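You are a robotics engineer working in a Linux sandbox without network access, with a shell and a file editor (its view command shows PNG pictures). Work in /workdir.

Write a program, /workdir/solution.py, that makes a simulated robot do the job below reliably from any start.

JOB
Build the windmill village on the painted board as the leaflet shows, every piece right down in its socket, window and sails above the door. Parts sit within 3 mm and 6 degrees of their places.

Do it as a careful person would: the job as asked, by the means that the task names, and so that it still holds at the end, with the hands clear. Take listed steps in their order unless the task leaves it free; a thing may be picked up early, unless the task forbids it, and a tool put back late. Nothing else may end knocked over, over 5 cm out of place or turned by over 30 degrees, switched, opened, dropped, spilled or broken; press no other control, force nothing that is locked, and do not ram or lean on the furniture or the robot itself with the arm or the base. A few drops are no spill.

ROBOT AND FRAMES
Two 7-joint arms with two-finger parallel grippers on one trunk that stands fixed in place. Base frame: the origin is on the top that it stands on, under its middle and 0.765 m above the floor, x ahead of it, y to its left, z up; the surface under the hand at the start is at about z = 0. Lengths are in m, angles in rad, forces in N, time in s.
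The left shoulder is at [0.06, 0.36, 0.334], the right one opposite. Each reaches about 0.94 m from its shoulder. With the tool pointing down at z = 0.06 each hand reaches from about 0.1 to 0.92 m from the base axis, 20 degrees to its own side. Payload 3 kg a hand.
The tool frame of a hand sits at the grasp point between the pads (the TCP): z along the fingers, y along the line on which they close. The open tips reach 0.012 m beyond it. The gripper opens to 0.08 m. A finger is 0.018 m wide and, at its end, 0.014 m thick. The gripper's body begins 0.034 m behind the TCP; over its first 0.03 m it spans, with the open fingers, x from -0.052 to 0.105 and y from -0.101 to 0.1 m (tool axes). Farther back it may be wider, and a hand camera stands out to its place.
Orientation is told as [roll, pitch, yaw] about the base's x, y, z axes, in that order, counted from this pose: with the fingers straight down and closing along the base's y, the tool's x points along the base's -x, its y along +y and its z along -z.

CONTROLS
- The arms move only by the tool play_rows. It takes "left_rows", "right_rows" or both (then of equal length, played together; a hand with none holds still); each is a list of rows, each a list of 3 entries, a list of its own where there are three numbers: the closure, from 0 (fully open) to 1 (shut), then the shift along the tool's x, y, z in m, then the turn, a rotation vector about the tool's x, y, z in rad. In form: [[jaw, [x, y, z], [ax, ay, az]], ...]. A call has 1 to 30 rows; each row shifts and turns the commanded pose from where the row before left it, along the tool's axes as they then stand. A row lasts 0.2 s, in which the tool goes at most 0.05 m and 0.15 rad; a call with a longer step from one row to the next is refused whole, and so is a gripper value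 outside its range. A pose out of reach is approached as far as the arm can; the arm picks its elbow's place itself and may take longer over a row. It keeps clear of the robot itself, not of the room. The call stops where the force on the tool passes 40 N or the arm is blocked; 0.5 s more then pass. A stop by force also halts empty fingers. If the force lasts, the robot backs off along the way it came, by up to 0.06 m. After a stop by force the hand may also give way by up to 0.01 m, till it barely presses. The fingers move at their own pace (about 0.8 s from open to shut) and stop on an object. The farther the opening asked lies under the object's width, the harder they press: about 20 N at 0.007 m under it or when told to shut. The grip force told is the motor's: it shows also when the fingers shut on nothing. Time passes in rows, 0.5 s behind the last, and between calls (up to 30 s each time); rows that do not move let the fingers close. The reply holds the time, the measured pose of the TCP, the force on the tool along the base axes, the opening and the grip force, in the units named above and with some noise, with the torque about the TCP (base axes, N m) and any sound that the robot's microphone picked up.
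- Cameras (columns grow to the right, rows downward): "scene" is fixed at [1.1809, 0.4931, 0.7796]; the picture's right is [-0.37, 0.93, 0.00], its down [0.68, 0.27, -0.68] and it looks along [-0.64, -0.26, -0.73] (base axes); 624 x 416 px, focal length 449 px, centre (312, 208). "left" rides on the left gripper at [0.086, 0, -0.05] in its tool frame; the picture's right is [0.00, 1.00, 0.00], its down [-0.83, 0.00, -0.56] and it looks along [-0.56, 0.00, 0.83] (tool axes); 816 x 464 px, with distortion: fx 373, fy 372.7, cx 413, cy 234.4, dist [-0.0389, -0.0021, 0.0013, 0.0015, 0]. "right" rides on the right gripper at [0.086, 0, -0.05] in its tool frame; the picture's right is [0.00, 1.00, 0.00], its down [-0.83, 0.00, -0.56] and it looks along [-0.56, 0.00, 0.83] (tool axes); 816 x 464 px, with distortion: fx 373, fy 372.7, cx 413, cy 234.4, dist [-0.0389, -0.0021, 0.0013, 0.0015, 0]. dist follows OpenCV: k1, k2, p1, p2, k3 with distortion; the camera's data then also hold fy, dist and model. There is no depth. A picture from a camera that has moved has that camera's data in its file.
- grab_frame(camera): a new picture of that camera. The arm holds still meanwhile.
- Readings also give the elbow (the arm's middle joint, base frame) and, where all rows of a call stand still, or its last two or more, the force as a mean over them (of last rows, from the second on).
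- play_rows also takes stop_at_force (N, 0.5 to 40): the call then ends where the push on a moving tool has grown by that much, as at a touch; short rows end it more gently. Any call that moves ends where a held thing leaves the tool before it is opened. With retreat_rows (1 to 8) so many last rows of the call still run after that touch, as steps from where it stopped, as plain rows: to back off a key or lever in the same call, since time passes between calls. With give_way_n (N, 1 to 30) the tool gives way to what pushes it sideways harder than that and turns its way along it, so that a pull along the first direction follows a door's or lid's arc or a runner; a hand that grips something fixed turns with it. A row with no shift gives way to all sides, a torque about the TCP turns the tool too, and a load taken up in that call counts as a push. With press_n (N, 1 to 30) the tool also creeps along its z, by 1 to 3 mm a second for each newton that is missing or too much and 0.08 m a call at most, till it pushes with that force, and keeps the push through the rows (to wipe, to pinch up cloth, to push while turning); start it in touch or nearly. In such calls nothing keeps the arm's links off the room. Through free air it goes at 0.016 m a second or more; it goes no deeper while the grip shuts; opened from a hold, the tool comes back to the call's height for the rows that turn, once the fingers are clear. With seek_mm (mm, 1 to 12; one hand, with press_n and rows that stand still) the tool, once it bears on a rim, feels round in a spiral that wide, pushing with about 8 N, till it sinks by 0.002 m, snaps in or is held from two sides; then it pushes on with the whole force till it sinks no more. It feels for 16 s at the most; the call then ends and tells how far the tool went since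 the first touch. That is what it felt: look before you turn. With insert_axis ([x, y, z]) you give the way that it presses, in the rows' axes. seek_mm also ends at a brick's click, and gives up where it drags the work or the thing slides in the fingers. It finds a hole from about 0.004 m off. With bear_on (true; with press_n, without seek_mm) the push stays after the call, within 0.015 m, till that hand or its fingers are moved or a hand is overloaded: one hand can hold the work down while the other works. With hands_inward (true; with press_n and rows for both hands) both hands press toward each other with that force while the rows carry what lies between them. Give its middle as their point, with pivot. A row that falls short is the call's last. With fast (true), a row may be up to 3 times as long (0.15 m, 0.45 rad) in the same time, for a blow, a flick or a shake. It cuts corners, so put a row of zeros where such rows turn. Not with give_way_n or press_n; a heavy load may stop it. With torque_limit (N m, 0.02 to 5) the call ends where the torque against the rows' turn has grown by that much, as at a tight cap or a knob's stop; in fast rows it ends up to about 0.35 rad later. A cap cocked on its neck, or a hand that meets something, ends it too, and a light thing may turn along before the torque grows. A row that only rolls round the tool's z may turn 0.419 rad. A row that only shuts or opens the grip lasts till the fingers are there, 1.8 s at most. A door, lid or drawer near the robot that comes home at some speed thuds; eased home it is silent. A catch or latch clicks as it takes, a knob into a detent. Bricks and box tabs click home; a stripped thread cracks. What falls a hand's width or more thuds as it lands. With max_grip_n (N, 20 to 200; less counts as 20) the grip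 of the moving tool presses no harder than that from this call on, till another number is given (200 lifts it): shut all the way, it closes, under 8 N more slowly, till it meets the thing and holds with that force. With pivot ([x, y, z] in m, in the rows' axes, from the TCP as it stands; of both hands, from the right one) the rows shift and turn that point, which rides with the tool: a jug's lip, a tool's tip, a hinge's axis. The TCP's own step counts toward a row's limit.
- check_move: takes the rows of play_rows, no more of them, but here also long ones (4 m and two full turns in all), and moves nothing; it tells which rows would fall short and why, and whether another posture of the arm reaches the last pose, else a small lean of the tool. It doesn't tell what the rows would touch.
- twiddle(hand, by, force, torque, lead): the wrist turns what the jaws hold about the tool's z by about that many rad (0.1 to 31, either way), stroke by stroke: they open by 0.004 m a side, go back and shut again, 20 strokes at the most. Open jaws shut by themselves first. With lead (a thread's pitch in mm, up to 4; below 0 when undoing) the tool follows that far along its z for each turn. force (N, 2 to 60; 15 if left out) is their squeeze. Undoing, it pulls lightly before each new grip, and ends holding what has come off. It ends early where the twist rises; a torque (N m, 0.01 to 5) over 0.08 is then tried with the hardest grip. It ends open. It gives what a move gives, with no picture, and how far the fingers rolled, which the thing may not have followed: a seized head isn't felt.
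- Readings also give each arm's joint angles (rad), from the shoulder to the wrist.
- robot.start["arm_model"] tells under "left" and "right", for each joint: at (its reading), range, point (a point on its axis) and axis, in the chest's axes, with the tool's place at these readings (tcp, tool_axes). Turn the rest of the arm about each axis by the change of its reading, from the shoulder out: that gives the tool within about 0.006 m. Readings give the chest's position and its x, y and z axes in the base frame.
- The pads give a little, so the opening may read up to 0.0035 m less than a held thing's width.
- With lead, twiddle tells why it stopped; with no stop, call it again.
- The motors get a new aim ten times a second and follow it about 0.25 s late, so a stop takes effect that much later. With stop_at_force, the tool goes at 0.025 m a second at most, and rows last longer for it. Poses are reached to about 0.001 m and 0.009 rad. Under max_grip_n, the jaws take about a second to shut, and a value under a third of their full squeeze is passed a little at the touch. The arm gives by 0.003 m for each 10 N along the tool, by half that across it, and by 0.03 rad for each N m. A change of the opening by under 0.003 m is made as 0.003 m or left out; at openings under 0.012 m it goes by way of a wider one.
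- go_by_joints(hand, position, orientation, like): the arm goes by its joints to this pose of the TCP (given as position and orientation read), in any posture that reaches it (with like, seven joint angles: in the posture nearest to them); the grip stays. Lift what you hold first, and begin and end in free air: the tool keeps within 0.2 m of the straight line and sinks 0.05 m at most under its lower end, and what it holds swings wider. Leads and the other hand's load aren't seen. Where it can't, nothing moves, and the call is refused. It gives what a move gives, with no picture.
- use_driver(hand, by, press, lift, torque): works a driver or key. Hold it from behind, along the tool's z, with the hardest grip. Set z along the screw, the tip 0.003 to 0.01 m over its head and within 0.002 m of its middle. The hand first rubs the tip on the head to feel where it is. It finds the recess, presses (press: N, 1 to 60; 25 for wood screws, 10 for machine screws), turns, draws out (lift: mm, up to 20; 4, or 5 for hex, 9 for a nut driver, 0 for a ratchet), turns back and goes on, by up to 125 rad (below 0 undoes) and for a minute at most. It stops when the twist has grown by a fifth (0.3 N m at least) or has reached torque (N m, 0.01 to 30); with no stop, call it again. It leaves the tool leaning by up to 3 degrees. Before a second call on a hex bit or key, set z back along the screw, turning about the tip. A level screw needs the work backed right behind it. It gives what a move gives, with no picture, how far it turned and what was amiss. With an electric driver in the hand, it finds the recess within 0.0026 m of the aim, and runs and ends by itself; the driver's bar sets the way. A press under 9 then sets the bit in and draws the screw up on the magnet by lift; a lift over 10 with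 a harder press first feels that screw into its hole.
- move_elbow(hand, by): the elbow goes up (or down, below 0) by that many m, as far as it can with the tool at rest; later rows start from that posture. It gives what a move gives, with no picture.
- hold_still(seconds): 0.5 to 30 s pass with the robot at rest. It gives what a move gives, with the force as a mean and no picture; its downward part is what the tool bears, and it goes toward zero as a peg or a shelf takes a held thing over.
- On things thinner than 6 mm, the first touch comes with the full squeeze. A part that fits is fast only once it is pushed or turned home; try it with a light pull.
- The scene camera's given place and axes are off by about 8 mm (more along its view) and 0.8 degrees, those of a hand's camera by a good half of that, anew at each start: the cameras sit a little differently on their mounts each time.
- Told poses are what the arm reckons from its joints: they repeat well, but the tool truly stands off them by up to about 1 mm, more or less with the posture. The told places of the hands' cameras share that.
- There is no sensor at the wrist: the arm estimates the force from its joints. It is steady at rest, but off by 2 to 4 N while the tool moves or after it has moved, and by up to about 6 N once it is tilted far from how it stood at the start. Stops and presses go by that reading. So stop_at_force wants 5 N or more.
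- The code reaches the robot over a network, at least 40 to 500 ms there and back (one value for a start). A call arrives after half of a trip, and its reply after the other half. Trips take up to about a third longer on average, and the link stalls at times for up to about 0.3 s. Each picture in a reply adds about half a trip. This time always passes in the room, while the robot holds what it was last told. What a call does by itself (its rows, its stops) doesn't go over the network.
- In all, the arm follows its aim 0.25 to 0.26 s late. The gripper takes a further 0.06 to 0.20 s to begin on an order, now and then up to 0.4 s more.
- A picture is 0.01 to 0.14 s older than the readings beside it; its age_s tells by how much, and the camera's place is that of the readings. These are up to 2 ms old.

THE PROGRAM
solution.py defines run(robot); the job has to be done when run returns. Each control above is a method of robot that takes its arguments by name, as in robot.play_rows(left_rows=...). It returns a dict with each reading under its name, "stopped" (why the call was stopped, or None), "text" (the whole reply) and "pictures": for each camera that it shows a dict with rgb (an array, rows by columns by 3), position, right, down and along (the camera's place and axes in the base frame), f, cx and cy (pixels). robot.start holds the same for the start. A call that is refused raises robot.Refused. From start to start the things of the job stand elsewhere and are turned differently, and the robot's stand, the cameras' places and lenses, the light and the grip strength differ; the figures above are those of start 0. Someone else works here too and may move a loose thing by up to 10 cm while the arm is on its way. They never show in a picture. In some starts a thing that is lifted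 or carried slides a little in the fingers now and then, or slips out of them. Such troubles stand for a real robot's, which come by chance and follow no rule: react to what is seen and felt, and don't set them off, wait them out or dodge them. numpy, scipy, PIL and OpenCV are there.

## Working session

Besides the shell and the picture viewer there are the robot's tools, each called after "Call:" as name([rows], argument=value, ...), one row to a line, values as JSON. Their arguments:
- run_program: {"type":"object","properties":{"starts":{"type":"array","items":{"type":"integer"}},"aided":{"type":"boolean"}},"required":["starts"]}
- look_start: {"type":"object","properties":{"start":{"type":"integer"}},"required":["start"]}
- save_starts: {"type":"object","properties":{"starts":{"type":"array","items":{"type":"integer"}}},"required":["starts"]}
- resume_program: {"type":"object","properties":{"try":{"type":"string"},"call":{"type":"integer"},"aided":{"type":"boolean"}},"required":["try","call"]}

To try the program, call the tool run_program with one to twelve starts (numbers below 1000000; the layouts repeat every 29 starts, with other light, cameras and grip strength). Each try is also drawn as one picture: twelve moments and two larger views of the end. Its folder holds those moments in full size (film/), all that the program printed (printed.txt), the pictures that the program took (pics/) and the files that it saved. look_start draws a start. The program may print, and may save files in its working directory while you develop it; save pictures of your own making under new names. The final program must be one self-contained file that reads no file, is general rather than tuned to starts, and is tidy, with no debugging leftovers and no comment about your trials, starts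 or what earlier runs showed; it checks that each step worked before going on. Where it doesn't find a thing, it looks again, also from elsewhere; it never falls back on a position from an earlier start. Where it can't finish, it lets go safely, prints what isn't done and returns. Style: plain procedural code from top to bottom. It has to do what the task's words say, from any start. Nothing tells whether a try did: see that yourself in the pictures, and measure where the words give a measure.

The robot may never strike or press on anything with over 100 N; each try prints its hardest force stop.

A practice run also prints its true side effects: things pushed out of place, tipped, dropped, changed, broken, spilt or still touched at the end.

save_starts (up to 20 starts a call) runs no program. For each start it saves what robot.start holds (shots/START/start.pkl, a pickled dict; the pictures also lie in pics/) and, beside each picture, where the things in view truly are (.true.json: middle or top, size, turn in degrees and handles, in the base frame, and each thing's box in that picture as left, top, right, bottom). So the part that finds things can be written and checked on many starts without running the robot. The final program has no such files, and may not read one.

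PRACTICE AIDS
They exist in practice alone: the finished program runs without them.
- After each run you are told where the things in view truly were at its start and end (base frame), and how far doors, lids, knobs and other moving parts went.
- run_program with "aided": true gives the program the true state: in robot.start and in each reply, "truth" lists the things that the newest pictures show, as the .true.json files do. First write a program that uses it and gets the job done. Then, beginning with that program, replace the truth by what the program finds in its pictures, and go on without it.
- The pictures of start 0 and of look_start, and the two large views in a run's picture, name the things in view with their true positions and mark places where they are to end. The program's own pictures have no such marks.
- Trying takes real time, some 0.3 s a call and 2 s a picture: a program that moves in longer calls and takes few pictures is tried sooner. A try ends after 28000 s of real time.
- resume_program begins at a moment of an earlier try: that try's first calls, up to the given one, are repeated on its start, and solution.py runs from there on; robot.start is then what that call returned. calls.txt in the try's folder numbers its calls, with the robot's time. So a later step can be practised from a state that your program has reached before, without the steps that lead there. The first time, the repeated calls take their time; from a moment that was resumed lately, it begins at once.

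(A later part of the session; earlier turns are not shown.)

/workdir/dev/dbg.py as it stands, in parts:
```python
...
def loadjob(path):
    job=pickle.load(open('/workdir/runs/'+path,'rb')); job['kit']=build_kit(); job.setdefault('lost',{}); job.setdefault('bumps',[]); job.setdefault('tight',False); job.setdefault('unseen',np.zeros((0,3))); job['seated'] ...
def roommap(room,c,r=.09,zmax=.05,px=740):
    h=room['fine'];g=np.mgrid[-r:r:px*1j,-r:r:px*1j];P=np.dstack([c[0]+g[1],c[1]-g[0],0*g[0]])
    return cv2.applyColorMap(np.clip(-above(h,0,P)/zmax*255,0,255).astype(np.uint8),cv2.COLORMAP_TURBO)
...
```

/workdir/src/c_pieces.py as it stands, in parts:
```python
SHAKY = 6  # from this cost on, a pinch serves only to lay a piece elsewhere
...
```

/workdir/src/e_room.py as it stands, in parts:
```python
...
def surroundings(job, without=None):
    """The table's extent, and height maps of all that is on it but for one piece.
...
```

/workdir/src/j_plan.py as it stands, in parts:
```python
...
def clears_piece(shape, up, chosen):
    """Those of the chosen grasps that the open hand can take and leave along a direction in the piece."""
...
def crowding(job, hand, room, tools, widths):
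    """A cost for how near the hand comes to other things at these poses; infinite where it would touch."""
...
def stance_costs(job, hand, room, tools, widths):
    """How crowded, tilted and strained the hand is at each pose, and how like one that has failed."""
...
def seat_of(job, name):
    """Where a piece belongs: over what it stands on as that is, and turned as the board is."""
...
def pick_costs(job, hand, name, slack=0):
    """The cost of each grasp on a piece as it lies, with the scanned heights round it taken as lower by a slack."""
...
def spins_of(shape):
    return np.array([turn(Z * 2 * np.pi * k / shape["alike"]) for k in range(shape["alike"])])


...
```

View /workdir/runs/060_start8722/film.png

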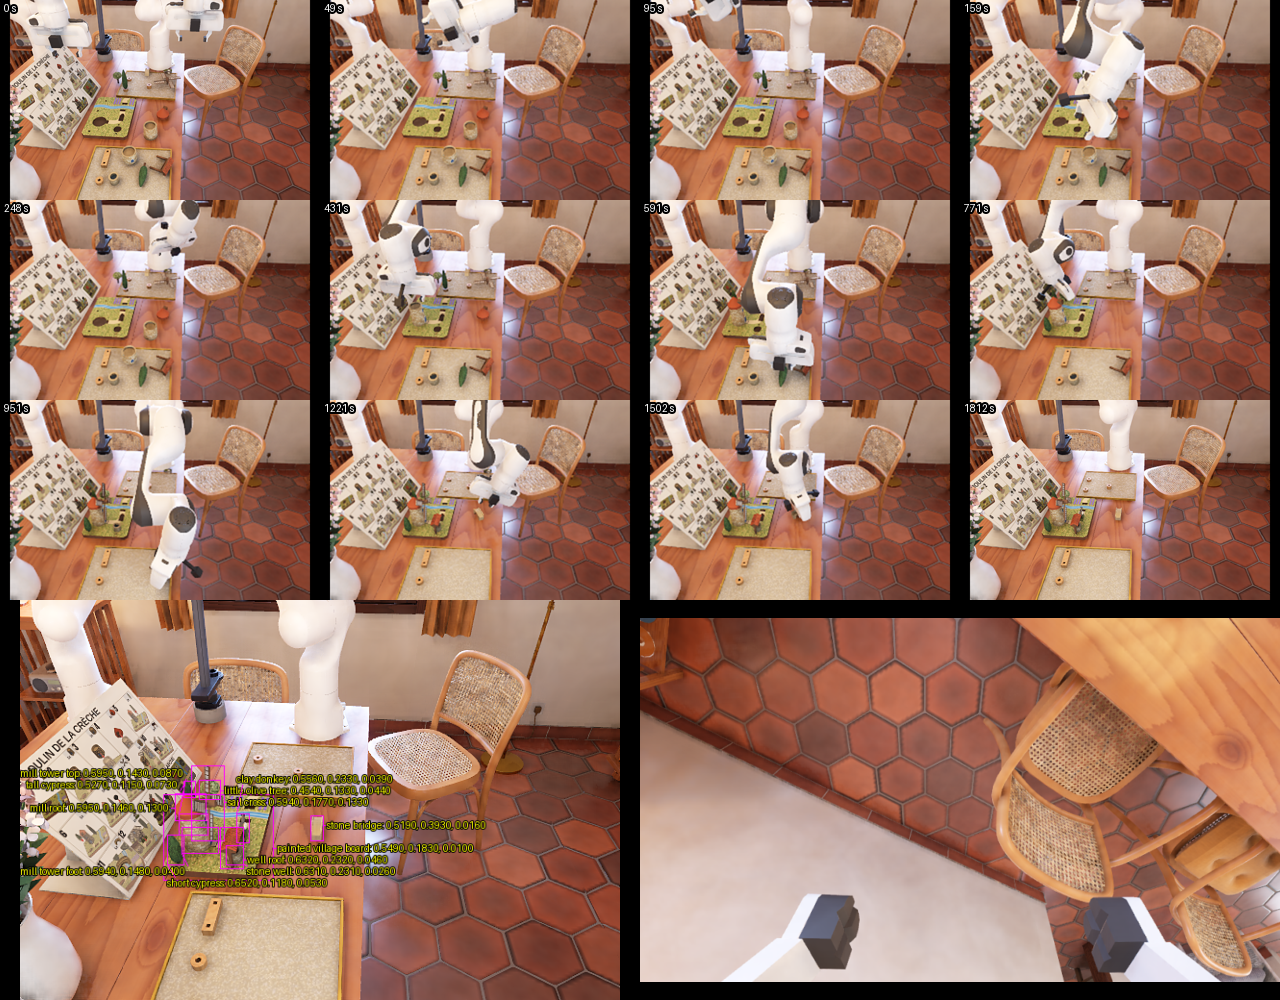

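```bash
cd /workdir && cat src/j_plan.py
```

```text
# ---------------------------------------------------------------- choosing a grip

PLAY = 13 * MM
LEAST_PLAY = 5 * MM


def openings(tools, widths, play=PLAY):
    """How far to open the jaws round a piece: wider where they close on a slope."""
    return np.minimum(OPEN, widths + play + 0.07 * abs(tools[..., 2, 1]))


def roomy_opening(room, tool, width):
    """The opening with as much play as the things beside the fingers allow."""
    choices = openings(tool, width, np.linspace(PLAY, LEAST_PLAY, 8))
    clear = above(room["fine"], 1, carry(tool, both_fingers(FINGER_FINE, choices))).min(1) > 0
    return choices[clear.argmax() if clear.any() else -1]


def lowest_over(heights, layer, tools, points, jaws=None):
    """For each tool pose, the least height over a map's layer of its points, or of a finger's at these openings."""
    lowest = np.zeros(len(tools))
    for first in range(0, len(tools), 200):
        some = slice(first, first + 200)
        local = points if jaws is None else both_fingers(points, jaws[some])
        lowest[some] = above(heights, layer, carry(tools[some], local)).min(1)
    return lowest


def clears_piece(shape, up, chosen):
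    """Those of the chosen grasps that the open hand can take and leave along a direction in the piece."""
    lying = turned_up(up)
    heights = relief(carry(lying, np.vstack([shape["points"], shape["corners"]])), MM, (1, 4), floor=-1)
    chosen = chosen[shape["grasps"][chosen, :3, 2] @ up < -0.2]
    for points in (HAND_COARSE, HAND_FINE):
        chosen = chosen[lowest_over(heights, 1, lying @ shape["grasps"][chosen], points) > 2.5 * MM]
    tools = lying @ shape["grasps"][chosen]
    jaws = openings(tools, shape["widths"][chosen]) - 4 * MM
    return chosen[lowest_over(heights, 0, tools, FINGER_FINE, jaws) > 0.7 * MM]


def crowding(job, hand, room, tools, widths):
    """A cost for how near the hand comes to other things at these poses; infinite where it would touch."""
    costs = np.zeros(len(tools))
    narrow, wide = openings(tools, widths, LEAST_PLAY), openings(tools, widths)
    closest = (1, 3) if job["tight"] else (2, 5)
    tests = [(FINGER_COARSE, narrow, 0, 1.2, np.inf), (HAND_COARSE, None, *closest, np.inf),
             (FINGER_FINE, widths, 0, 1, np.inf), (FINGER_FINE, narrow, 0, 1.2, np.inf),
             (HAND_FINE, None, *closest, np.inf), (FINGER_FINE, narrow, 1, 1.2, 10), (FINGER_FINE, wide, 1, 1.2, 1),
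             (FINGER_COARSE, wide, 2, 3, 0.7), (HAND_COARSE, None, 3, 12, 1)]
    tests += [(HAND_DENSE, None, 1, 3, np.inf), (HAND_DENSE, None, 1, 6, 3), (HAND_FINE, None, 2, 3, 3)] * job["tight"]
    for points, jaws, layer, margin, cost in tests:
        free = np.flatnonzero(np.isfinite(costs))
        lowest = lowest_over(room["fine"], layer, tools[free], points, None if jaws is None else jaws[free])
        costs[free[lowest < margin * MM]] += cost
    free = np.flatnonzero(np.isfinite(costs))
    gaps = gap_to_robot(job, hand, carry(tools[free], HAND_COARSE[::6])).min(1, initial=1)
    costs[free] += np.where(gaps > 0.015, np.clip(2 - gaps / 0.025, 0, 2), np.inf)
    return costs


def awkwardness(hand, tools):
    """The strain of the easiest posture for each tool pose; infinite out of reach."""
    costs = np.full(len(tools), np.inf)
    index, joints = postures(hand, tools, 60)
    np.minimum.at(costs, index, strain(joints))
    return costs


def stance_costs(job, hand, room, tools, widths):
    """How crowded, tilted and strained the hand is at each pose, and how like one that has failed."""
    if len(tools) > 600:
        halves = zip(np.array_split(tools, 2), np.array_split(widths, 2))
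        return np.concatenate([stance_costs(job, hand, room, *half) for half in halves])
    costs = crowding(job, hand, room, tools, widths) + 2 * np.arccos(np.clip(-tools[:, 2, 2], -1, 1)) ** 2
    for failed in job["failed"]:
        unlike = (abs(tools - failed)[:, :3] / (0.3, 0.3, 0.3, 0.02)).max((1, 2))
        costs += 3 * (unlike < 1) + 8 * (unlike < 0.3)
    costs[costs > (np.inf if job["tight"] else 20)] = np.inf
    free = np.isfinite(costs)
    costs[free] += awkwardness(hand, tools[free])
    return costs


def hover_posture(job, hand, tool, way, room, carried):
    """A posture in free air from which the tool gets to its pose against that way, or None."""
    there = best_posture(job, hand, tool[None], [0], room, gap=0.012)
    backed = np.array([shift(way * min(d, 0.05) + Z * max(0, d - 0.05)) @ tool for d in np.arange(0.03, 0.26, 0.01)])
    if there is None or above(room["fine"], 1, carry(backed[:3], HAND_COARSE)).min() < 3 * MM:
        return None
    hover = backed[in_free_air(shift(-5 * MM * Z) @ backed, room, carried)][:1]
    found = best_posture(job, hand, hover, [0], room, there[1], gap=0.012)
    if found is None or abs(found[1] - there[1]).max() > 0.9:
        return None
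    if reach_to(nearer_hand(tool[:3, 3]), tool[:3, 3]) < 0.3:
        if any("no clear posture" in verdict_on(job, hand, target) for target in (tool, hover[0])):
            return None
    return found[1]


def middle_of(job, name):
    return carry(job["poses"][name], job["kit"][name]["middle"])


def seat_of(job, name):
    """Where a piece belongs: over what it stands on as that is, and turned as the board is."""
    shape = job["kit"][name]
    if shape["on"] is None:
        return job["board"] @ shape["seat"]
    seat = job["poses"][shape["on"]] @ shape["seat"]
    return pose(job["board"][:3, :3], seat[:3, 3]) if shape["mark"] else seat


def rider_on(job, name):
    """The piece that sits in this one's socket, or None."""
    for other, T in job["poses"].items():
        if job["kit"][other]["on"] == name and norm((T - seat_of(job, other))[:3, 3]) < 0.015:
            return other
    return None


def axis_out(job, name):
    """The direction in which a piece lifts off: along its axis where it may stand in a hole."""
    T, seat = job["poses"][name], seat_of(job, name)
    if norm(T[:3, 3] - seat[:3, 3]) < 0.015 and T[:3, 2] @ seat[:3, 2] > 0.95:
        return seat[:3, 2]
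    return T[:3, 2] if np.cos(12 * DEG) < T[2, 2] < np.cos(3 * DEG) else Z


def way_out(job, name, tool):
    """The hand's way out with a piece; next to a pedestal it slants away, in the plane of the pads."""
    middle, across = middle_of(job, name), tool[:3, 1]
    outward = (middle - SHOULDER[nearer_hand(middle)]) * (1, 1, 0)
    if norm(outward) > 0.155:
        return axis_out(job, name)
    return unit(Z + 0.7 * (outward - across * (across @ outward)) / norm(outward))


def pick_costs(job, hand, name, slack=0):
    """The cost of each grasp on a piece as it lies, with the scanned heights round it taken as lower by a slack."""
    shape, T = job["kit"][name], job["poses"][name]
    costs = np.full(len(shape["grasps"]), np.inf)
    chosen = clears_piece(shape, axis_out(job, name) @ T[:3, :3], np.arange(len(costs)))
    room = surroundings(dict(job, clutter=job["clutter"] - slack * Z), name)
    costs[chosen] = stance_costs(job, hand, room, T @ shape["grasps"][chosen], shape["widths"][chosen])
    return costs + shape["costs"]


def pick_posture(job, hand, name, grasp, room):
    shape = job["kit"][name]
    tool = job["poses"][name] @ shape["grasps"][grasp]
    open_hand = hand_points(openings(tool, shape["widths"][grasp]))
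    return hover_posture(job, hand, tool, way_out(job, name, tool), room, open_hand)


def spins_of(shape):
    return np.array([turn(Z * 2 * np.pi * k / shape["alike"]) for k in range(shape["alike"])])


def leans_in(job, name, socket):
    """Whether a top-heavy piece stands right down in that socket, if not upright."""
    off = inv(seat_of(job, socket)) @ job["poses"][name]
    right_down = norm(off[:2, 3]) < 3 * MM and abs(off[2, 3]) < 2 * MM
    return job["kit"][name]["tippy"] and right_down and job["poses"][name][2, 2] > 0.97


def plan_seating(job, hand, name, socket, at_pick):
    """A grasp that serves both where the piece lies and in a socket, with the piece's spin there; or None."""
    shape, seat = job["kit"][name], seat_of(job, socket)
    room, whole = surroundings(job, name), surroundings(job)
    chosen = clears_piece(shape, Z, np.flatnonzero(np.isfinite(at_pick) & (shape["costs"] < SHAKY)))
    spins, leaning = spins_of(shape), leans_in(job, name, socket)
    if leaning:
        spins = spins[[norm(seat @ spins - job["poses"][name], axis=(1, 2)).argmin()]]
    spin, grasp = (grid.ravel() for grid in np.meshgrid(np.arange(len(spins)), chosen))
    spun = spins[spin] @ shape["grasps"][grasp]
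    rounded = (spun + 1e-7).round(4).reshape(-1, 16) + 0
    _, first, same = np.unique(rounded, axis=0, return_index=True, return_inverse=True)
    at_seat = stance_costs(job, hand, room, seat @ spun[first], shape["widths"][grasp[first]])
    if shape["mark"]:
        at_seat += 1.5 * (1 + spun[first, 1, 0])
    costs = at_pick[grasp] + at_seat[same]
    for _ in range(80):
        if not np.isfinite(costs).any():
            break
        k = costs.argmin()
        load = hand_points(shape["widths"][grasp[k]], shape, inv(shape["grasps"][grasp[k]]))
        joints = pick_posture(job, hand, name, grasp[k], whole)
        if joints is None:
            at_pick[grasp[k]] = costs[grasp == grasp[k]] = np.inf
        elif hover_posture(job, hand, seat @ spun[k], seat[:3, 2], room, load) is None:
            costs[same == same[k]] = np.inf
        else:
            return {"grasp": grasp[k], "joints": joints, "socket": socket, "spin": spins[spin[k]], "leaning": leaning}
    return None


def builder(job):
    """The hand nearer to the board."""
    return nearer_hand(job["board"][:3, 3])


def builder_alone(job):
    """The job as it stands once the other arm has folded up."""
    return dict(job, reading={**job["reading"], HANDS[builder(job) == "left"] + "_joint angles": FOLDED})


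def builder_reaches(job, spot, room):
    tools = np.array([shift(spot + 0.03 * Z) @ turn(Z * a * DEG) @ pose(FINGERS_DOWN) for a in range(0, 360, 45)])
    return best_posture(builder_alone(job), builder(job), tools, np.zeros(len(tools)), room, gap=0.035) is not None


def free_spots(job, hand, room, radius):
    """Places on the bare table with that much room round them, but for low rims; the handiest first."""
    spots = carry(job["board"], box(np.arange(-0.5, 0.5, 0.01), np.arange(-0.4, 0.3, 0.01), (0,))) * (1, 1, 0)
    tops, corner, cell = room["fine"]["layers"][0].max(2), room["fine"]["corner"], room["fine"]["cell"]
    things = (corner + np.argwhere(tops > height) * cell for height in (6 * MM, 0.02, 0.06))
    ground, space, elbow_room = (cKDTree(points).query(spots[:, :2], [12])[0][:, 0] for points in things)
    inside = within_table(room, spots)
    costs = (norm(spots - job["board"][:3, 3], axis=1) - 3 * np.minimum(ground, 0.11) - 2 * np.minimum(inside, 0.12)
             - 3 * np.minimum(elbow_room, 0.18) + 0.1 * (ground < radius))
    for side in (hand, builder(job)):
        reach = norm(spots[:, :2] - SHOULDER[side][:2], axis=1)
        costs += 2 * np.maximum(0, abs(reach - 0.5) - 0.13) + 10 * np.maximum(0, reach - 0.81)
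    kept = []
    for k in np.argsort(costs):
        roomy = ground[k] > min(radius, 0.05) and space[k] > radius and inside[k] > 0.06
        if roomy and all(norm(spots[k] - other) > 0.065 for other in kept):
            kept.append(spots[k])
    usable = (spot for spot in kept if hand == builder(job) or builder_reaches(job, spot, room))
    return list(itertools.islice(usable, 8))


def ways_to_lay(shape, grasps, at_pick):
    """Poses on the table that the hand can give a piece: (grasps, poses, costs), cheap where it ends upright."""
    leans = np.array([pose(FINGERS_DOWN) @ turn(Y * a * DEG) for a in np.arange(-75, 76, 7.5)])
    lean, grasp = (grid.ravel() for grid in np.meshgrid(np.arange(len(leans)), np.flatnonzero(np.isfinite(at_pick))))
    laid = leans[lean] @ inv(grasps[grasp])
    lowest = (laid[:, 2, :3] @ shape["hull"].T).min(1) + laid[:, 2, 3]
    laid[:, :3, 3] -= np.c_[carry(laid, shape["middle"][None])[:, 0, :2], lowest]
    under_hand = np.minimum(carry(leans, HAND_FINE)[..., 2].min(1) - 8 * MM,
                            carry(leans, FINGER_FINE)[..., 2].min(1) - 3 * MM)
    up = UPS.query(laid[:, 2, :3])[1]
    rest = shape["rest"][up]
    tipping = np.arccos(np.clip((laid[:, 2, :3] * UPS.data[rest]).sum(1), -1, 1))
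    costs = (at_pick[grasp] + 2 * np.arccos(-leans[lean, 2, 2]) ** 2 + 12 * np.arccos(UPS.data[rest, 2])
             + 5 * tipping + 150 * (shape["heights"][up] - shape["heights"][rest]))
    return grasp, laid, np.where(under_hand[lean] < lowest, np.inf, costs)


def resting_plans(job, hand, name, grasps, widths, at_pick):
    """Yields ways to lay the piece on a free spot with one of these grasps, the most nearly upright first."""
    shape, joints = job["kit"][name], None
    room, whole = surroundings(job, name), surroundings(job)
    spots = free_spots(job, hand, room, shape["radius"] + 5 * MM)
    if not spots or not np.isfinite(at_pick).any():
        return
    grasp, laid, costs = ways_to_lay(shape, grasps, at_pick)
    places = np.array([shift(spot) @ turn(Z * a * DEG) for spot in spots for a in range(0, 360, 30)])
    for _ in range(150):
        k = costs.argmin()
        if np.isinf(costs[k]):
            break
        costs[k] = np.inf
        if not job["held"]:
            if not len(clears_piece(dict(shape, grasps=grasps), laid[k, 2, :3], grasp[k:k + 1])):
                continue
            joints = pick_posture(job, hand, name, grasp[k], whole)
            if joints is None:
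                costs[grasp == grasp[k]] = np.inf
                continue
        poses, held = places @ laid[k], grasps[grasp[k]]
        there = stance_costs(job, hand, room, poses @ held, np.full(len(poses), widths[grasp[k]]))
        there += np.arange(len(poses)) // 12 * 0.2 + job["chance"].random(len(poses))
        there += 5 * (lowest_over(room["fine"], 1, poses, shape["hull"]) < -4 * MM)
        load = hand_points(widths[grasp[k]], shape, inv(held))
        for n in np.argsort(there)[:20]:
            if np.isfinite(there[n]) and hover_posture(job, hand, poses[n] @ held, Z, room, load) is not None:
                yield {"grasp": grasp[k], "joints": joints, "socket": None, "pose": poses[n], "leaning": False}


def plan_to_socket(job, hand, name, at_pick):
    """A plan that takes a piece to its seat, or a lying tree to a free hole where it can be gripped anew; or None."""
    spare = [tree for tree in TREES if name in TREES and tree != name and tree not in job["seated"]]
    for socket in [name] + spare * int(job["poses"][name][2, 2] < 0.9):
        plan = plan_seating(job, hand, name, socket, at_pick)
        if plan:
            return plan
    return None


def leads_on(job, name, T):
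    """Whether a piece that is laid down at this pose could be taken to a socket from there."""
    later = dict(builder_alone(job), poses={**job["poses"], name: settled(job["kit"][name], T)})
    return plan_to_socket(later, builder(job), name, pick_costs(later, builder(job), name)) is not None


def plan_move(job, hand, name, seating=True):
    """The next move for a piece: into a socket, else to where it can be gripped anew; or None.

    The margins round the hand are cut down only where nothing else leads on."""
    shape, aside = job["kit"][name], None
    for slack in (0, 2.5 * MM, 5 * MM):
        for trial in (job, dict(job, tight=True)):
            at_pick = pick_costs(trial, hand, name, slack)
            plan = seating and name not in job["unmarked"] and plan_to_socket(trial, hand, name, at_pick)
            if plan:
                return plan
            rests = resting_plans(trial, hand, name, shape["grips"], shape["widths"], at_pick)
            for plan in itertools.islice(rests, 40):
                if leads_on(trial, name, plan["pose"]):
                    return plan
                aside = aside or plan
        if aside:
            break
    return aside
```

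```bash
cd /workdir && cat src/e_room.py; cat dev/dbg.py; cat runs/060_start8722/log.txt | head -64 | cut -c1-170
```

```text
# ---------------------------------------------------------------- keeping clear of things

def crust(hulls, spacing):
    """Points on the faces and edges of convex hulls."""
    solids = [solid(hull) for hull in hulls]
    edges = [np.linspace(a, b, int(norm(b - a) / spacing) + 2) for s in solids for a, b, _, _ in s["edges"]]
    points = np.vstack([s["corners"] for s in solids] + edges + [skin_points(s, spacing)[:, :3] for s in solids])
    return points[thin_out(points, spacing)]


HAND_HULLS = [np.vstack([box((-19, 19), (-98, 98), (-34,)), box((-21, 21), (-101, 101), (-42,)),
                         box((-21, 21), (-104, 104), (-110,))]),
              box((-52, -28), (-17, 17), (-46, -86)), lathe([(34, -88), (45, -112), (45, -150)], 12),
              slab([(86, -47), (107, -66), (90, -87), (68, -68)], (-18, 18)),
              slab([(20, -86), (20, -100), (80, -80), (76, -68)], (-7, 7)), box((-28, 28), (-96, 96), (-112, -150))]
FINGER_HULLS = [box((-9, 9), (0, 14.5), (12, -9)),
                np.vstack([box((-9, 9), (2, 15), (-9,)), box((-10.5, 10.5), (6, 27), (-24, -34))])]
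HAND_DENSE, HAND_FINE, HAND_COARSE = (crust(HAND_HULLS, spacing * MM) for spacing in (3, 8, 15))
FINGER_FINE, FINGER_COARSE = crust(FINGER_HULLS, 4 * MM), crust(FINGER_HULLS, 12 * MM)
FINGER = joined([solid(hull) for hull in FINGER_HULLS])
HEADROOM = 0.79  # a lamp hangs over the table
POST_BALLS = np.array([(0, 0, 0.03, 0.06), (-0.02, 0, 0.1, 0.09)]
                      + [(0, 0, z, 0.045) for z in np.arange(0.2, 0.9, 0.06)])
COMPASS = lathe([(1, 0)], 24)


def both_fingers(points, opening):
    """One finger's points as both fingers', for one opening or for an array of them."""
    moved = points + np.multiply.outer(opening / 2, Y)[..., None, :]
    return np.concatenate([moved, moved * (1, -1, 1)], -2)


def relief(points, cell, spreads, floor=0.0, hanging=np.zeros((0, 3))):
    """A height map of points, with the top and underside of hanging ones, in layers widened by so many cells."""
    both = np.vstack([points, hanging])[:, :2]
    corner = both.min(0) - (max(spreads) + 2) * cell
    size = ((both.max(0) - corner) / cell).astype(int) + max(spreads) + 3
    heights = np.full((*size, 3), (floor, -9, -9), np.float32)
    for k, some in enumerate((points, hanging, hanging * (1, 1, -1))):
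        cells = ((some[:, :2] - corner) / cell).astype(int)
        np.maximum.at(heights[..., k], tuple(cells.T), some[:, 2].astype(np.float32))
    discs = [(np.hypot(*np.mgrid[-n:n + 1, -n:n + 1]) < n + 0.5).astype(np.uint8) for n in spreads]
    return {"corner": corner, "cell": cell, "layers": [cv2.dilate(heights, disc) for disc in discs]}


def above(heights, layer, points):
    """How high points lie over a layer of a height map, or how far under what hangs there."""
    grid = heights["layers"][layer]
    i, j = (np.clip(((points[..., k] - heights["corner"][k]) / heights["cell"]).astype(int), 0, grid.shape[k] - 1)
            for k in (0, 1))
    z, there = points[..., 2], grid.reshape(-1, 3).take(i * grid.shape[1] + j, axis=0)
    return np.minimum(z - there[..., 0], np.maximum(z - there[..., 1], -there[..., 2] - z))


def surroundings(job, without=None):
    """The table's extent, and height maps of all that is on it but for one piece.

    Where no scan has reached, the tallest piece may stand."""
    seen = np.vstack([job["clutter"], carry(job["board"], BOARD_POINTS)])
    pieces = {**job["lost"], **job["poses"]}
    points = np.vstack([seen, job["tall"], job["unseen"] + 0.135 * Z]
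                       + [carry(T, job["kit"][name]["points"]) for name, T in pieces.items() if name != without])
    return {"extent": np.percentile(at_most(seen, 8000) @ COMPASS.T, 98.5, axis=0),
            "fine": relief(points, 2 * MM, (0, 1, 3, 6), hanging=job["hanging"]),
            "coarse": relief(points, 10 * MM, (2, 5, 8), hanging=job["hanging"])}


def within_table(room, points):
    """How far points lie inside the outline of what has been seen of the table."""
    return (room["extent"] - points @ COMPASS.T).min(-1)


def joints_of(job, hand):
    return np.array(job["reading"][hand + "_joint angles"])


def gap_to_balls(points, middles, radii):
    """For stacks of points and of balls, the distance from each point to the nearest ball."""
    squares = ((points ** 2).sum(-1)[..., None] + (middles ** 2).sum(-1)[..., None, :]
               - 2 * points @ np.swapaxes(middles, -1, -2))
    return (np.sqrt(np.maximum(squares, 0)) - radii).min(-1)


def gap_to_robot(job, hand, points):
    """The distance from points to the pedestals of both arms, to the post and to the other arm."""
    other = HANDS[hand == "left"]
    frames = link_frames(other, joints_of(job, other))
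    on_hand = [(0, -0.07, -0.07), (0, 0.07, -0.07), (0, 0, -0.04), (0.07, 0, -0.07)]
    middles = np.vstack([arm_balls(other, frames), carry(frames[6], on_hand), POST_BALLS[:, :3]])
    gap = gap_to_balls(points, middles, np.r_[ARM_BALLS[:, 4], [0.07] * 4, POST_BALLS[:, 3]] + 0.02)
    for shoulder in SHOULDER.values():
        pedestal = np.interp(points[..., 2], (0.02, 0.07, 0.2, 0.33, 0.4), (0.078, 0.092, 0.072, 0.072, -0.1))
        gap = np.minimum(gap, norm(points[..., :2] - shoulder[:2], axis=-1) - pedestal)
    return gap


def arm_gap(job, hand, joints, room, carried):
    """For a stack of postures, the least gap between the arm and the room, or the robot and itself."""
    frames = link_frames(hand, joints)
    balls, radii = arm_balls(hand, frames), ARM_BALLS[:, 4]
    points = carry(frames[:, 6], carried)
    gaps = [above(room["coarse"], k, balls[:, 4:]) - np.sqrt(np.maximum(0, radii[4:] ** 2 - aside ** 2))
            for k, aside in enumerate((0, 0.015, 0.045))]
    gaps += [gap_to_robot(job, hand, balls[:, 5:]) - radii[5:], gap_to_robot(job, hand, points),
             gap_to_balls(points, balls[:, :12], radii[:12]),
             gap_to_balls(balls[:, 11:], balls[:, :4], radii[:4]) - radii[11:],
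             HEADROOM + 0.02 - balls[..., 2] - radii, HEADROOM + 0.02 - points[..., 2]]
    gaps += [norm(balls - bumped, axis=2).max(1, keepdims=True) - 0.06 for bumped in job["bumps"]]
    return np.hstack(gaps).min(1)


def hand_points(opening, shape=None, held=None):
    """Points that cover a hand, its fingers and a piece that it holds, in the tool's frame."""
    points = [HAND_COARSE, both_fingers(FINGER_COARSE, np.float64(opening))]
    if shape:
        points.append(carry(held, shape["points"][thin_out(shape["points"], 10 * MM)]))
    return np.vstack(points)


def carried_points(job, hand):
    held = job["held"]
    load = (job["kit"][held["name"]], held["pose"]) if held and held["hand"] == hand else ()
    return hand_points(job["reading"][hand + "_width"], *load)


def in_free_air(tools, room, carried):
    return above(room["fine"], 3, carry(tools, carried)).min(-1) > 0.012


def best_posture(job, hand, tools, costs, room, near=None, carried=HAND_COARSE, gap=0.025):
    """The cheapest clear posture for any of the tool poses: (index of the pose, joints), or None."""
    index, joints = postures(hand, tools)
    cost = np.asarray(costs)[index] + strain(joints)
    cost += 0.2 * norm(joints - joints_of(job, hand), axis=1) if near is None else 3 * norm(joints - near, axis=1)
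    order = np.argsort(cost)[:3000]
    for first in range(0, len(order), 60):
        batch = order[first:first + 60]
        clear = batch[arm_gap(job, hand, joints[batch], room, carried) > gap]
        if len(clear):
            return index[clear[0]], joints[clear[0]]
    return None


def leg_is_clear(job, hand, start, end, room, carried):
    """Whether a straight line of joints keeps its distance, or at least comes no nearer than it begins."""
    joints = np.linspace(start, end, int(norm(end - start) / 0.03) + 3)
    for every in (8, 1):
        if not in_free_air(tool_at(hand, joints[1:-1:every]), room, carried).all():
            return False
        gaps = arm_gap(job, hand, joints[::2 * every], room, carried)
        if gaps.min() < min(0.012, gaps[0] - 0.002):
            return False
    return True


def fall_costs(job, hand, room, start, ends):
    """For legs from one posture to others, a cost for how high and how near the table's edge they carry a piece."""
    tracks = tool_at(hand, np.linspace(start, ends, 9))[..., :3, 3]
    risks = 0.1 * tracks[..., 2] + np.maximum(0, 0.06 + 0.7 * tracks[..., 2] - within_table(room, tracks))
    return 150 * bool(job["held"]) * (norm(np.diff(tracks, axis=0), axis=2) * (risks[1:] + risks[:-1])).sum(0)


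def likely_stops(job, hand, start, goal, room, carried):
    """Postures over both ends of a way and, with a piece in the hand, along it toward the table's middle."""
    found = []
    for joints, rise in itertools.product((start, goal), (0.05, 0.12, 0.22)):
        T = tool_at(hand, joints)
        outward = unit((T[:3, 3] - SHOULDER[hand]) * (1, 1, 0))
        raised = np.array([shift(rise * (Z + k * outward)) @ T for k in (0, -0.5, 0.5)])
        found.append(best_posture(job, hand, raised, (0, 0.2, 0.2), room, joints, carried))
    places = np.linspace(*tool_at(hand, (start, goal))[:, :3, 3], 4, endpoint=False)
    between = zip(places, np.linspace(start, goal, 4, endpoint=False)) if job["held"] else ()
    for (place, joints), ring in itertools.product(between, ((0.02, 0.03), (0.07, 0.03), (0.1, 0.08))):
        spots = place + lathe([ring], 12)
        tools = np.array([pose(tool_at(hand, joints)[:3, :3], spot) for spot in spots])
        found.append(best_posture(job, hand, tools, -40 * within_table(room, spots), room, joints, carried))
    return [stop[1] for stop in found if stop]


def cheapest_route(job, hand, nodes, room, carried, detour):
    """The clear way from the first of these postures to the second, by way of any others; or None."""
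    to_goal = norm(nodes - nodes[1], axis=1)
    queue, reached = [(to_goal[0], [0])], set()
    while queue:
        queue.sort(reverse=True)
        estimate, path = queue.pop()
        last = path[-1]
        if last in reached or (detour and path == [0, 1]):
            continue
        if last and not leg_is_clear(job, hand, nodes[path[-2]], nodes[last], room, carried):
            continue
        if last == 1:
            return list(nodes[path[1:]])
        reached.add(last)
        legs = 0.2 + norm(nodes - nodes[last], axis=1) + fall_costs(job, hand, room, nodes[last], nodes)
        queue += [(estimate - to_goal[last] + legs[k] + to_goal[k], path + [k])
                  for k in range(len(nodes)) if k not in reached]
    return None


def route(job, hand, goal, room, detour):
    """Postures that lead to the goal through free air, each in a straight line of joints from the last."""
    start, carried = joints_of(job, hand), carried_points(job, hand)
    safe = not detour and fall_costs(job, hand, room, start, goal[None])[0] < 2
    if safe and leg_is_clear(job, hand, start, goal, room, carried):
        return [goal]
    stops = likely_stops(job, hand, start, goal, room, carried)
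    for round_ in range(5):
        shares = job["chance"].random((24, 1))
        random = start + shares * (goal - start) + job["chance"].normal(0, 0.15 + 0.12 * round_, (24, 7))
        random += job["chance"].random((24, 1)) * ((0, -0.2, 0, 2.0, 0, 1.3, 0) - random) * (0, 1, 0.5, 1, 0, 1, 0)
        random = np.clip(random, JOINT_LOW + 0.1, JOINT_HIGH - 0.1)
        tools = tool_at(hand, random)
        good = in_free_air(tools, room, carried) & (arm_gap(job, hand, random, room, carried) > 0.03)
        stops += list(random[good & (tools[:, 2, 3] < 0.65) & (tools[:, 0, 3] > 0)])
        way = cheapest_route(job, hand, np.array([start, goal] + stops), room, carried, detour)
        if way:
            return way
    return None


import glob,pickle,time,sys,os
for f in sorted(glob.glob('/workdir/src/*.py')): exec(compile(open(f).read(),f,'exec'))
np.set_printoptions(precision=2, suppress=True, linewidth=170)
from off import sheet, grid
def overlay(view,items,centre=None,size=370,radius=None,text=''):
    shape,T=items[0]
    c,d=project(view,carry(T,shape['middle']) if centre is None else centre)
    r=(radius or shape['radius'])*1.1*view['lens'][0,0]/d;k=size/(2*r)
    A=np.array([[k,0,size/2-k*c[0]],[0,k,size/2-k*c[1]]])
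    if view['pose'][2,1]>0: A=np.array([[-1,0,size],[0,-1,size]])@np.vstack([A,[0,0,1]])
    im=cv2.warpAffine(np.ascontiguousarray(view['image'][:,:,::-1]),A,(size,size),flags=cv2.INTER_CUBIC)
    for (shape,T),col in zip(items,[(0,255,0),(255,0,255),(255,255,0),(0,255,255)]*5):
        rims,b=outline(view,shape,T,[],int(os.environ.get("N",500)))
        for p,bb in zip(project(view,carry(T,rims[:,0]))[0]@A[:,:2].T+A[:,2],b):
            cv2.circle(im,(int(p[0]*16),int(p[1]*16)),14,col,-1,cv2.LINE_AA,4)
    for cc,t in (((0,0,0),3),((255,255,255),1)): cv2.putText(im,text,(3,14),0,.45,cc,t)
    return im
import json
def loadpic(path,mount=np.eye(4)):
    p=json.load(open(path[:-4]+'.json')); p['rgb']=cv2.imread(path)[:,:,::-1]
    return view_of(p,mount)
def truth_of(start):
    out={}
    for f in glob.glob(f'/workdir/shots/{start}/pics/*.true.json'):
        for t in json.load(open(f))['things']: out[t['name']]=t
    return out
def topmap(cloud,px=.0012,zmax=.09,lo=None,hi=None):
    lo=cloud[:,:2].min(0) if lo is None else np.array(lo); hi=cloud[:,:2].max(0) if hi is None else np.array(hi)
    w,h=((hi-lo)/px).astype(int)+2
    a=np.zeros((h,w,3),np.uint8);b=a.copy()
    c=cloud[((cloud[:,:2]>lo)&(cloud[:,:2]<hi)).all(1)];c=c[np.argsort(c[:,2])]
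    cm=cv2.applyColorMap(np.arange(256,dtype=np.uint8)[None],cv2.COLORMAP_TURBO)[0]
    u=((c[:,0]-lo[0])/px).astype(int);v=((hi[1]-c[:,1])/px).astype(int)
    for du,dv in ((1,1),(0,1),(1,0),(0,0)):
        if c.shape[1]>3: a[v+dv,u+du]=np.clip(c[:,5:2:-1],0,255)
        b[v+dv,u+du]=cm[np.clip((c[:,2]+.005)/zmax*255,0,255).astype(int)]
    return a,b
TRUE={"tower foot":"mill tower foot","tower top":"mill tower top","olive tree":"little olive tree","donkey":"clay donkey"}
def vs_truth(shape,T,t):
    return np.r_[(carry(T,shape['middle'])-t['centre'])*1000,np.arccos(np.clip(T[2,2],-1,1))/DEG-t['tilt'],(np.arctan2(T[1,0],T[0,0])/DEG-t['yaw']+180)%360-180].round(1)
def loadov(path):
    name,T,small,poses,board=pickle.load(open(path,'rb'))
    views=[dict(v,image=cv2.imdecode(v['image'],1),fingers=[(FINGER,t) for t in v['fingers']]) for v in small]
    return name,T,views,poses,board
def verdict_on(*a): return ""
def loadjob(path):
    job=pickle.load(open('/workdir/runs/'+path,'rb')); job['kit']=build_kit(); job.setdefault('lost',{}); job.setdefault('bumps',[]); job.setdefault('tight',False); job.setdefault('unseen',np.zeros((0,3))); job['seated']=set(job['seated']); job['robot']=type('R',(),{'check_move':lambda s,**k:{'text':''}})(); return job
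def roommap(room,c,r=.09,zmax=.05,px=740):
    h=room['fine'];g=np.mgrid[-r:r:px*1j,-r:r:px*1j];P=np.dstack([c[0]+g[1],c[1]-g[0],0*g[0]])
    return cv2.applyColorMap(np.clip(-above(h,0,P)/zmax*255,0,255).astype(np.uint8),cv2.COLORMAP_TURBO)
def why(job,hand,name):
    shape,T=job['kit'][name],job['poses'][name]; room=surroundings(job,name)
    chosen=clears_piece(shape,axis_out(job,name)@T[:3,:3],np.arange(len(shape['grasps'])))
    tools=T@shape['grasps'][chosen];w=shape['widths'][chosen]
    for ww in np.unique(w):
        k=w==ww
        f=lowest_over(room['fine'],1,tools[k],FINGER_FINE,np.minimum(OPEN,w[k]+PLAY))*1000
        f0=lowest_over(room['fine'],0,tools[k],FINGER_FINE,w[k])*1000
        h=lowest_over(room['fine'],2,tools[k],HAND_FINE)*1000
        print('w',ww,'clear',k.sum(),'finger best',f.max().round(1),(f>1.5).sum(),'closed',(f0>1).sum(),'hand',(h>5).sum(),'crowd',np.isfinite(crowding(job,hand,room,tools[k],w[k])).sum(),'stance',np.isfinite(stance_costs(job,hand,room,tools[k],w[k])).sum())
    print('spots',np.round(free_spots(job,hand,room,shape['radius']+.005),2)[:,:2].tolist() if free_spots(job,hand,room,shape['radius']+.005) else None)
def upgrade(job):
    job.setdefault('lost',{})
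    if 'hanging' not in job:
        points=job['tall'];job["tall"], crown = points[points[:, 2] <= 0.29], points[points[:, 2] > 0.29]
        stems = np.r_[np.median(crown[:, :2], axis=0), 0.15] - crown
        job["tall"] = np.vstack([job["tall"], crown + 0.45 * stems])
        job["hanging"] = np.vstack([crown] + [crown + share * stems - 0.06 * Z for share in (0, 0.2, 0.35)])
    return job
def tilt(T): return round(np.arccos(np.clip(T[2,2],-1,1))/DEG)
def show(job,name,r):
    if not r: return print(name,'NO PLAN')
    sh=job['kit'][name];G=sh['grasps'][r['grasp']];T=seat_of(job,r['socket'])@r['spin'] if r['socket'] else r['pose']
    print(name,'->',r['socket'] or 'rest %s t%d'%(T[:2,3]*1000,tilt(T)),'w',round(sh['widths'][r['grasp']]*1000),'at',G[:3,3]*1000,'tilts',180-tilt(job['poses'][name]@G),180-tilt(T@G))
    return T
 107 c78 tall 15717 15710
 108 c78 == tower foot
 141 c104 calibrate left True -1.2 4.6 -0.6 -0.5 -0.2 0.2 board 548.9 183.2 18.8 0.0 0.0 180.0
 413 c239 recognise 9 scans; missing []
 440 c245  look l tower foot True 0.83 2 mid [634.2 370.1  29.7] tilt 0  
 445 c245   plan l tower foot w 55 at [ 0.  0. 47.] tilts 0 0
 481 c270    touch [-0.4  0.2 -0.2]
 484 c272    release at -0.1 -0.4 -0.2 -0.2 0.0 -0.1
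 495 c281  look l tower foot True 0.84 2 mid [594.2 147.9  40. ] tilt 0  err 0.3 -0.2 0.1
 495 c281 == tower top
 503 c287  look l tower top True 0.85 2 mid [768.9 309.7  32.6] tilt 0  
 505 c287   plan l tower top w 53 at [ 0.  0. 39.] tilts 0 0
 536 c310    touch [-0.6  0.2  0.3]
 539 c312    release at -0.8 -0.4 0.4 -0.5 -0.2 -0.1
 550 c321  look l tower top True 0.83 2 mid [594.9 143.2  87. ] tilt 0  err 0.7 0.1 0.2
 550 c321 == mill roof
 558 c327  look l mill roof True 0.85 2 mid [519.3 414.   26.4] tilt 1  
 559 c327   plan l mill roof w 57 at [ 0.   1.1 21.9] tilts 7 7
 599 c352    touch [0.3 0.1 0.4]
 602 c354    release at 0.5 0.3 0.7 1.0 0.0 0.2
 615 c363  look l mill roof True 0.86 2 mid [594.3 146.4 130. ] tilt 1  err 0.7 0.3 0.8
 615 c363 == tall cypress
 623 c369  look l tall cypress True 0.83 2 mid [349.8 207.2  70.6] tilt 0  
 627 c369   plan l tall cypress w 21 at [-0.  -0.8 94.9] tilts 15 15
 671 c404    touch [-0.2  0.3  0.1]
 688 c417    release at 0.1 0.1 1.7 0.0 0.1 150.3
 705 c428  look l tall cypress True 0.81 2 mid [527.2 115.1  72.2] tilt 0  err 0.1 -0.2 0.4
 705 c428 == short cypress
 716 c435  look l short cypress True 0.84 2 mid [831.8 366.7  19.9] tilt 95  
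 719 c435   plan l rest [512.3 404.3] t98 w 26 at [ 8.1 -2.2 38.9] tilts 3 0
 755 c464  look l short cypress True 0.86 2 mid [548.9 382.9  12.4] tilt 95  
 756 c464   plan l short cypress w 25 at [ 7.6 -2.  53.3] tilts 28 68
 813 c510    touch [-0.1 -0.2  0.8]
 830 c524    release at 0.1 0.1 1.7 0.3 0.0 -119.6
 843 c533  look l short cypress True 0.82 2 mid [652.2 117.9  53. ] tilt 0  err 0.0 0.5 0.8
 843 c533 == olive tree
 855 c542  look l olive tree True 0.81 2 mid [276.5 149.9  33.6] tilt 0  
 856 c542   plan l olive tree w 49 at [ 0.  0. 51.] tilts 15 15
 902 c584    touch [-0.8  0.2  0.2]
 908 c589    release at 0.2 0.4 1.4 -0.1 -0.2 134.9
 921 c600  look l olive tree True 0.78 2 mid [453.8 133.5  43.5] tilt 0  err 0.1 -0.1 0.4
 921 c600 == sail cross
 929 c606  look l sail cross True 0.83 2 mid [280.3 420.1  28.9] tilt 0  
 932 c606   plan l sail cross w 16 at [ 6. -0. 47.] tilts 45 36
 978 c647    roof 1.0 score 0.69
 982 c650    roof 0.9 score 0.68
 987 c653    roof 0.1 score 0.68
 993 c656    roof 0.1 score 0.69
 999 c659    release at 0.5 0.1 -0.3 -0.0 -0.2 90.0
1009 c667  look l sail cross True 0.78 2 mid [594.1 175.9 132.1] tilt 83  err 0.8 -0.6 2.4
1009 c667 == stone well
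1018 c674  look l stone well True 0.86 2 mid [859.  274.   23.5] tilt 0  
1019 c674   plan l stone well w 34 at [ 0.  0. 28.] tilts 30 30
1051 c697    touch [-0.4 -0.1 -0.5]
1054 c699    release at -0.5 -0.1 -0.2 0.1 -0.1 -29.9
1063 c707  look l stone well True 0.88 2 mid [631.3 231.5  25.7] tilt 0  err 0.6 -0.4 0.1
1063 c707 == well roof
1070 c713  look l well roof True 0.83 2 mid [789.3 427.1  20.7] tilt 77  
1071 c713   plan l well roof w 58 at [ 0.   2.8 63.1] tilts 11 68
1127 c757    touch [0.1 0.6 1.9]
1150 c770    release at 0.3 0.2 3.8 -0.3 0.1 180.0
1163 c779  look l well roof True 0.80 2 mid [632.3 232.1  46.1] tilt 1  err 0.4 0.5 0.8
1163 c779 == stone bridge
1174 c786  look l stone bridge True 0.78 2 mid [176.6 299.3  21.3] tilt 9  
```

```bash
cd /workdir/dev && cat > t70.py <<'EOF'
from dbg import *
job=loadjob('060_start8722/job971.pkl'); name='stone bridge'; hand='left'
shape=job['kit'][name]; seat=seat_of(job,name); room=surroundings(job,name)
print('lost',list(job['lost']),'unmarked',job['unmarked'],'failed',len(job['failed']),'bumps',len(job['bumps']))
cv2.imwrite('../v/a.png',roommap(room,seat[:3,3],.25,.16,900))
for tight in (False,True):
    j=dict(job,tight=tight)
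    t=time.time();at=pick_costs(j,hand,name);print('pick',np.isfinite(at).sum(),time.time()-t)
    ch=clears_piece(shape,Z,np.flatnonzero(np.isfinite(at)&(shape['costs']<SHAKY)));print(len(ch))
    for sp in spins_of(shape):
        tools=seat@sp@shape['grasps'][ch]
        c=crowding(j,hand,room,tools,shape['widths'][ch]);s=stance_costs(j,hand,room,tools,shape['widths'][ch])
        print(tight,np.isfinite(c).sum(),np.isfinite(s).sum(),s.min())
EOF
python3 t70.py
```

```text
lost [] unmarked set() failed 0 bumps 0
pick 2096 0.7871057987213135
509
False 0 0 inf
False 0 0 inf
pick 2141 2.6918411254882812
524
True 2 2 7.102640561579617
True 2 2 7.102639656800664
```

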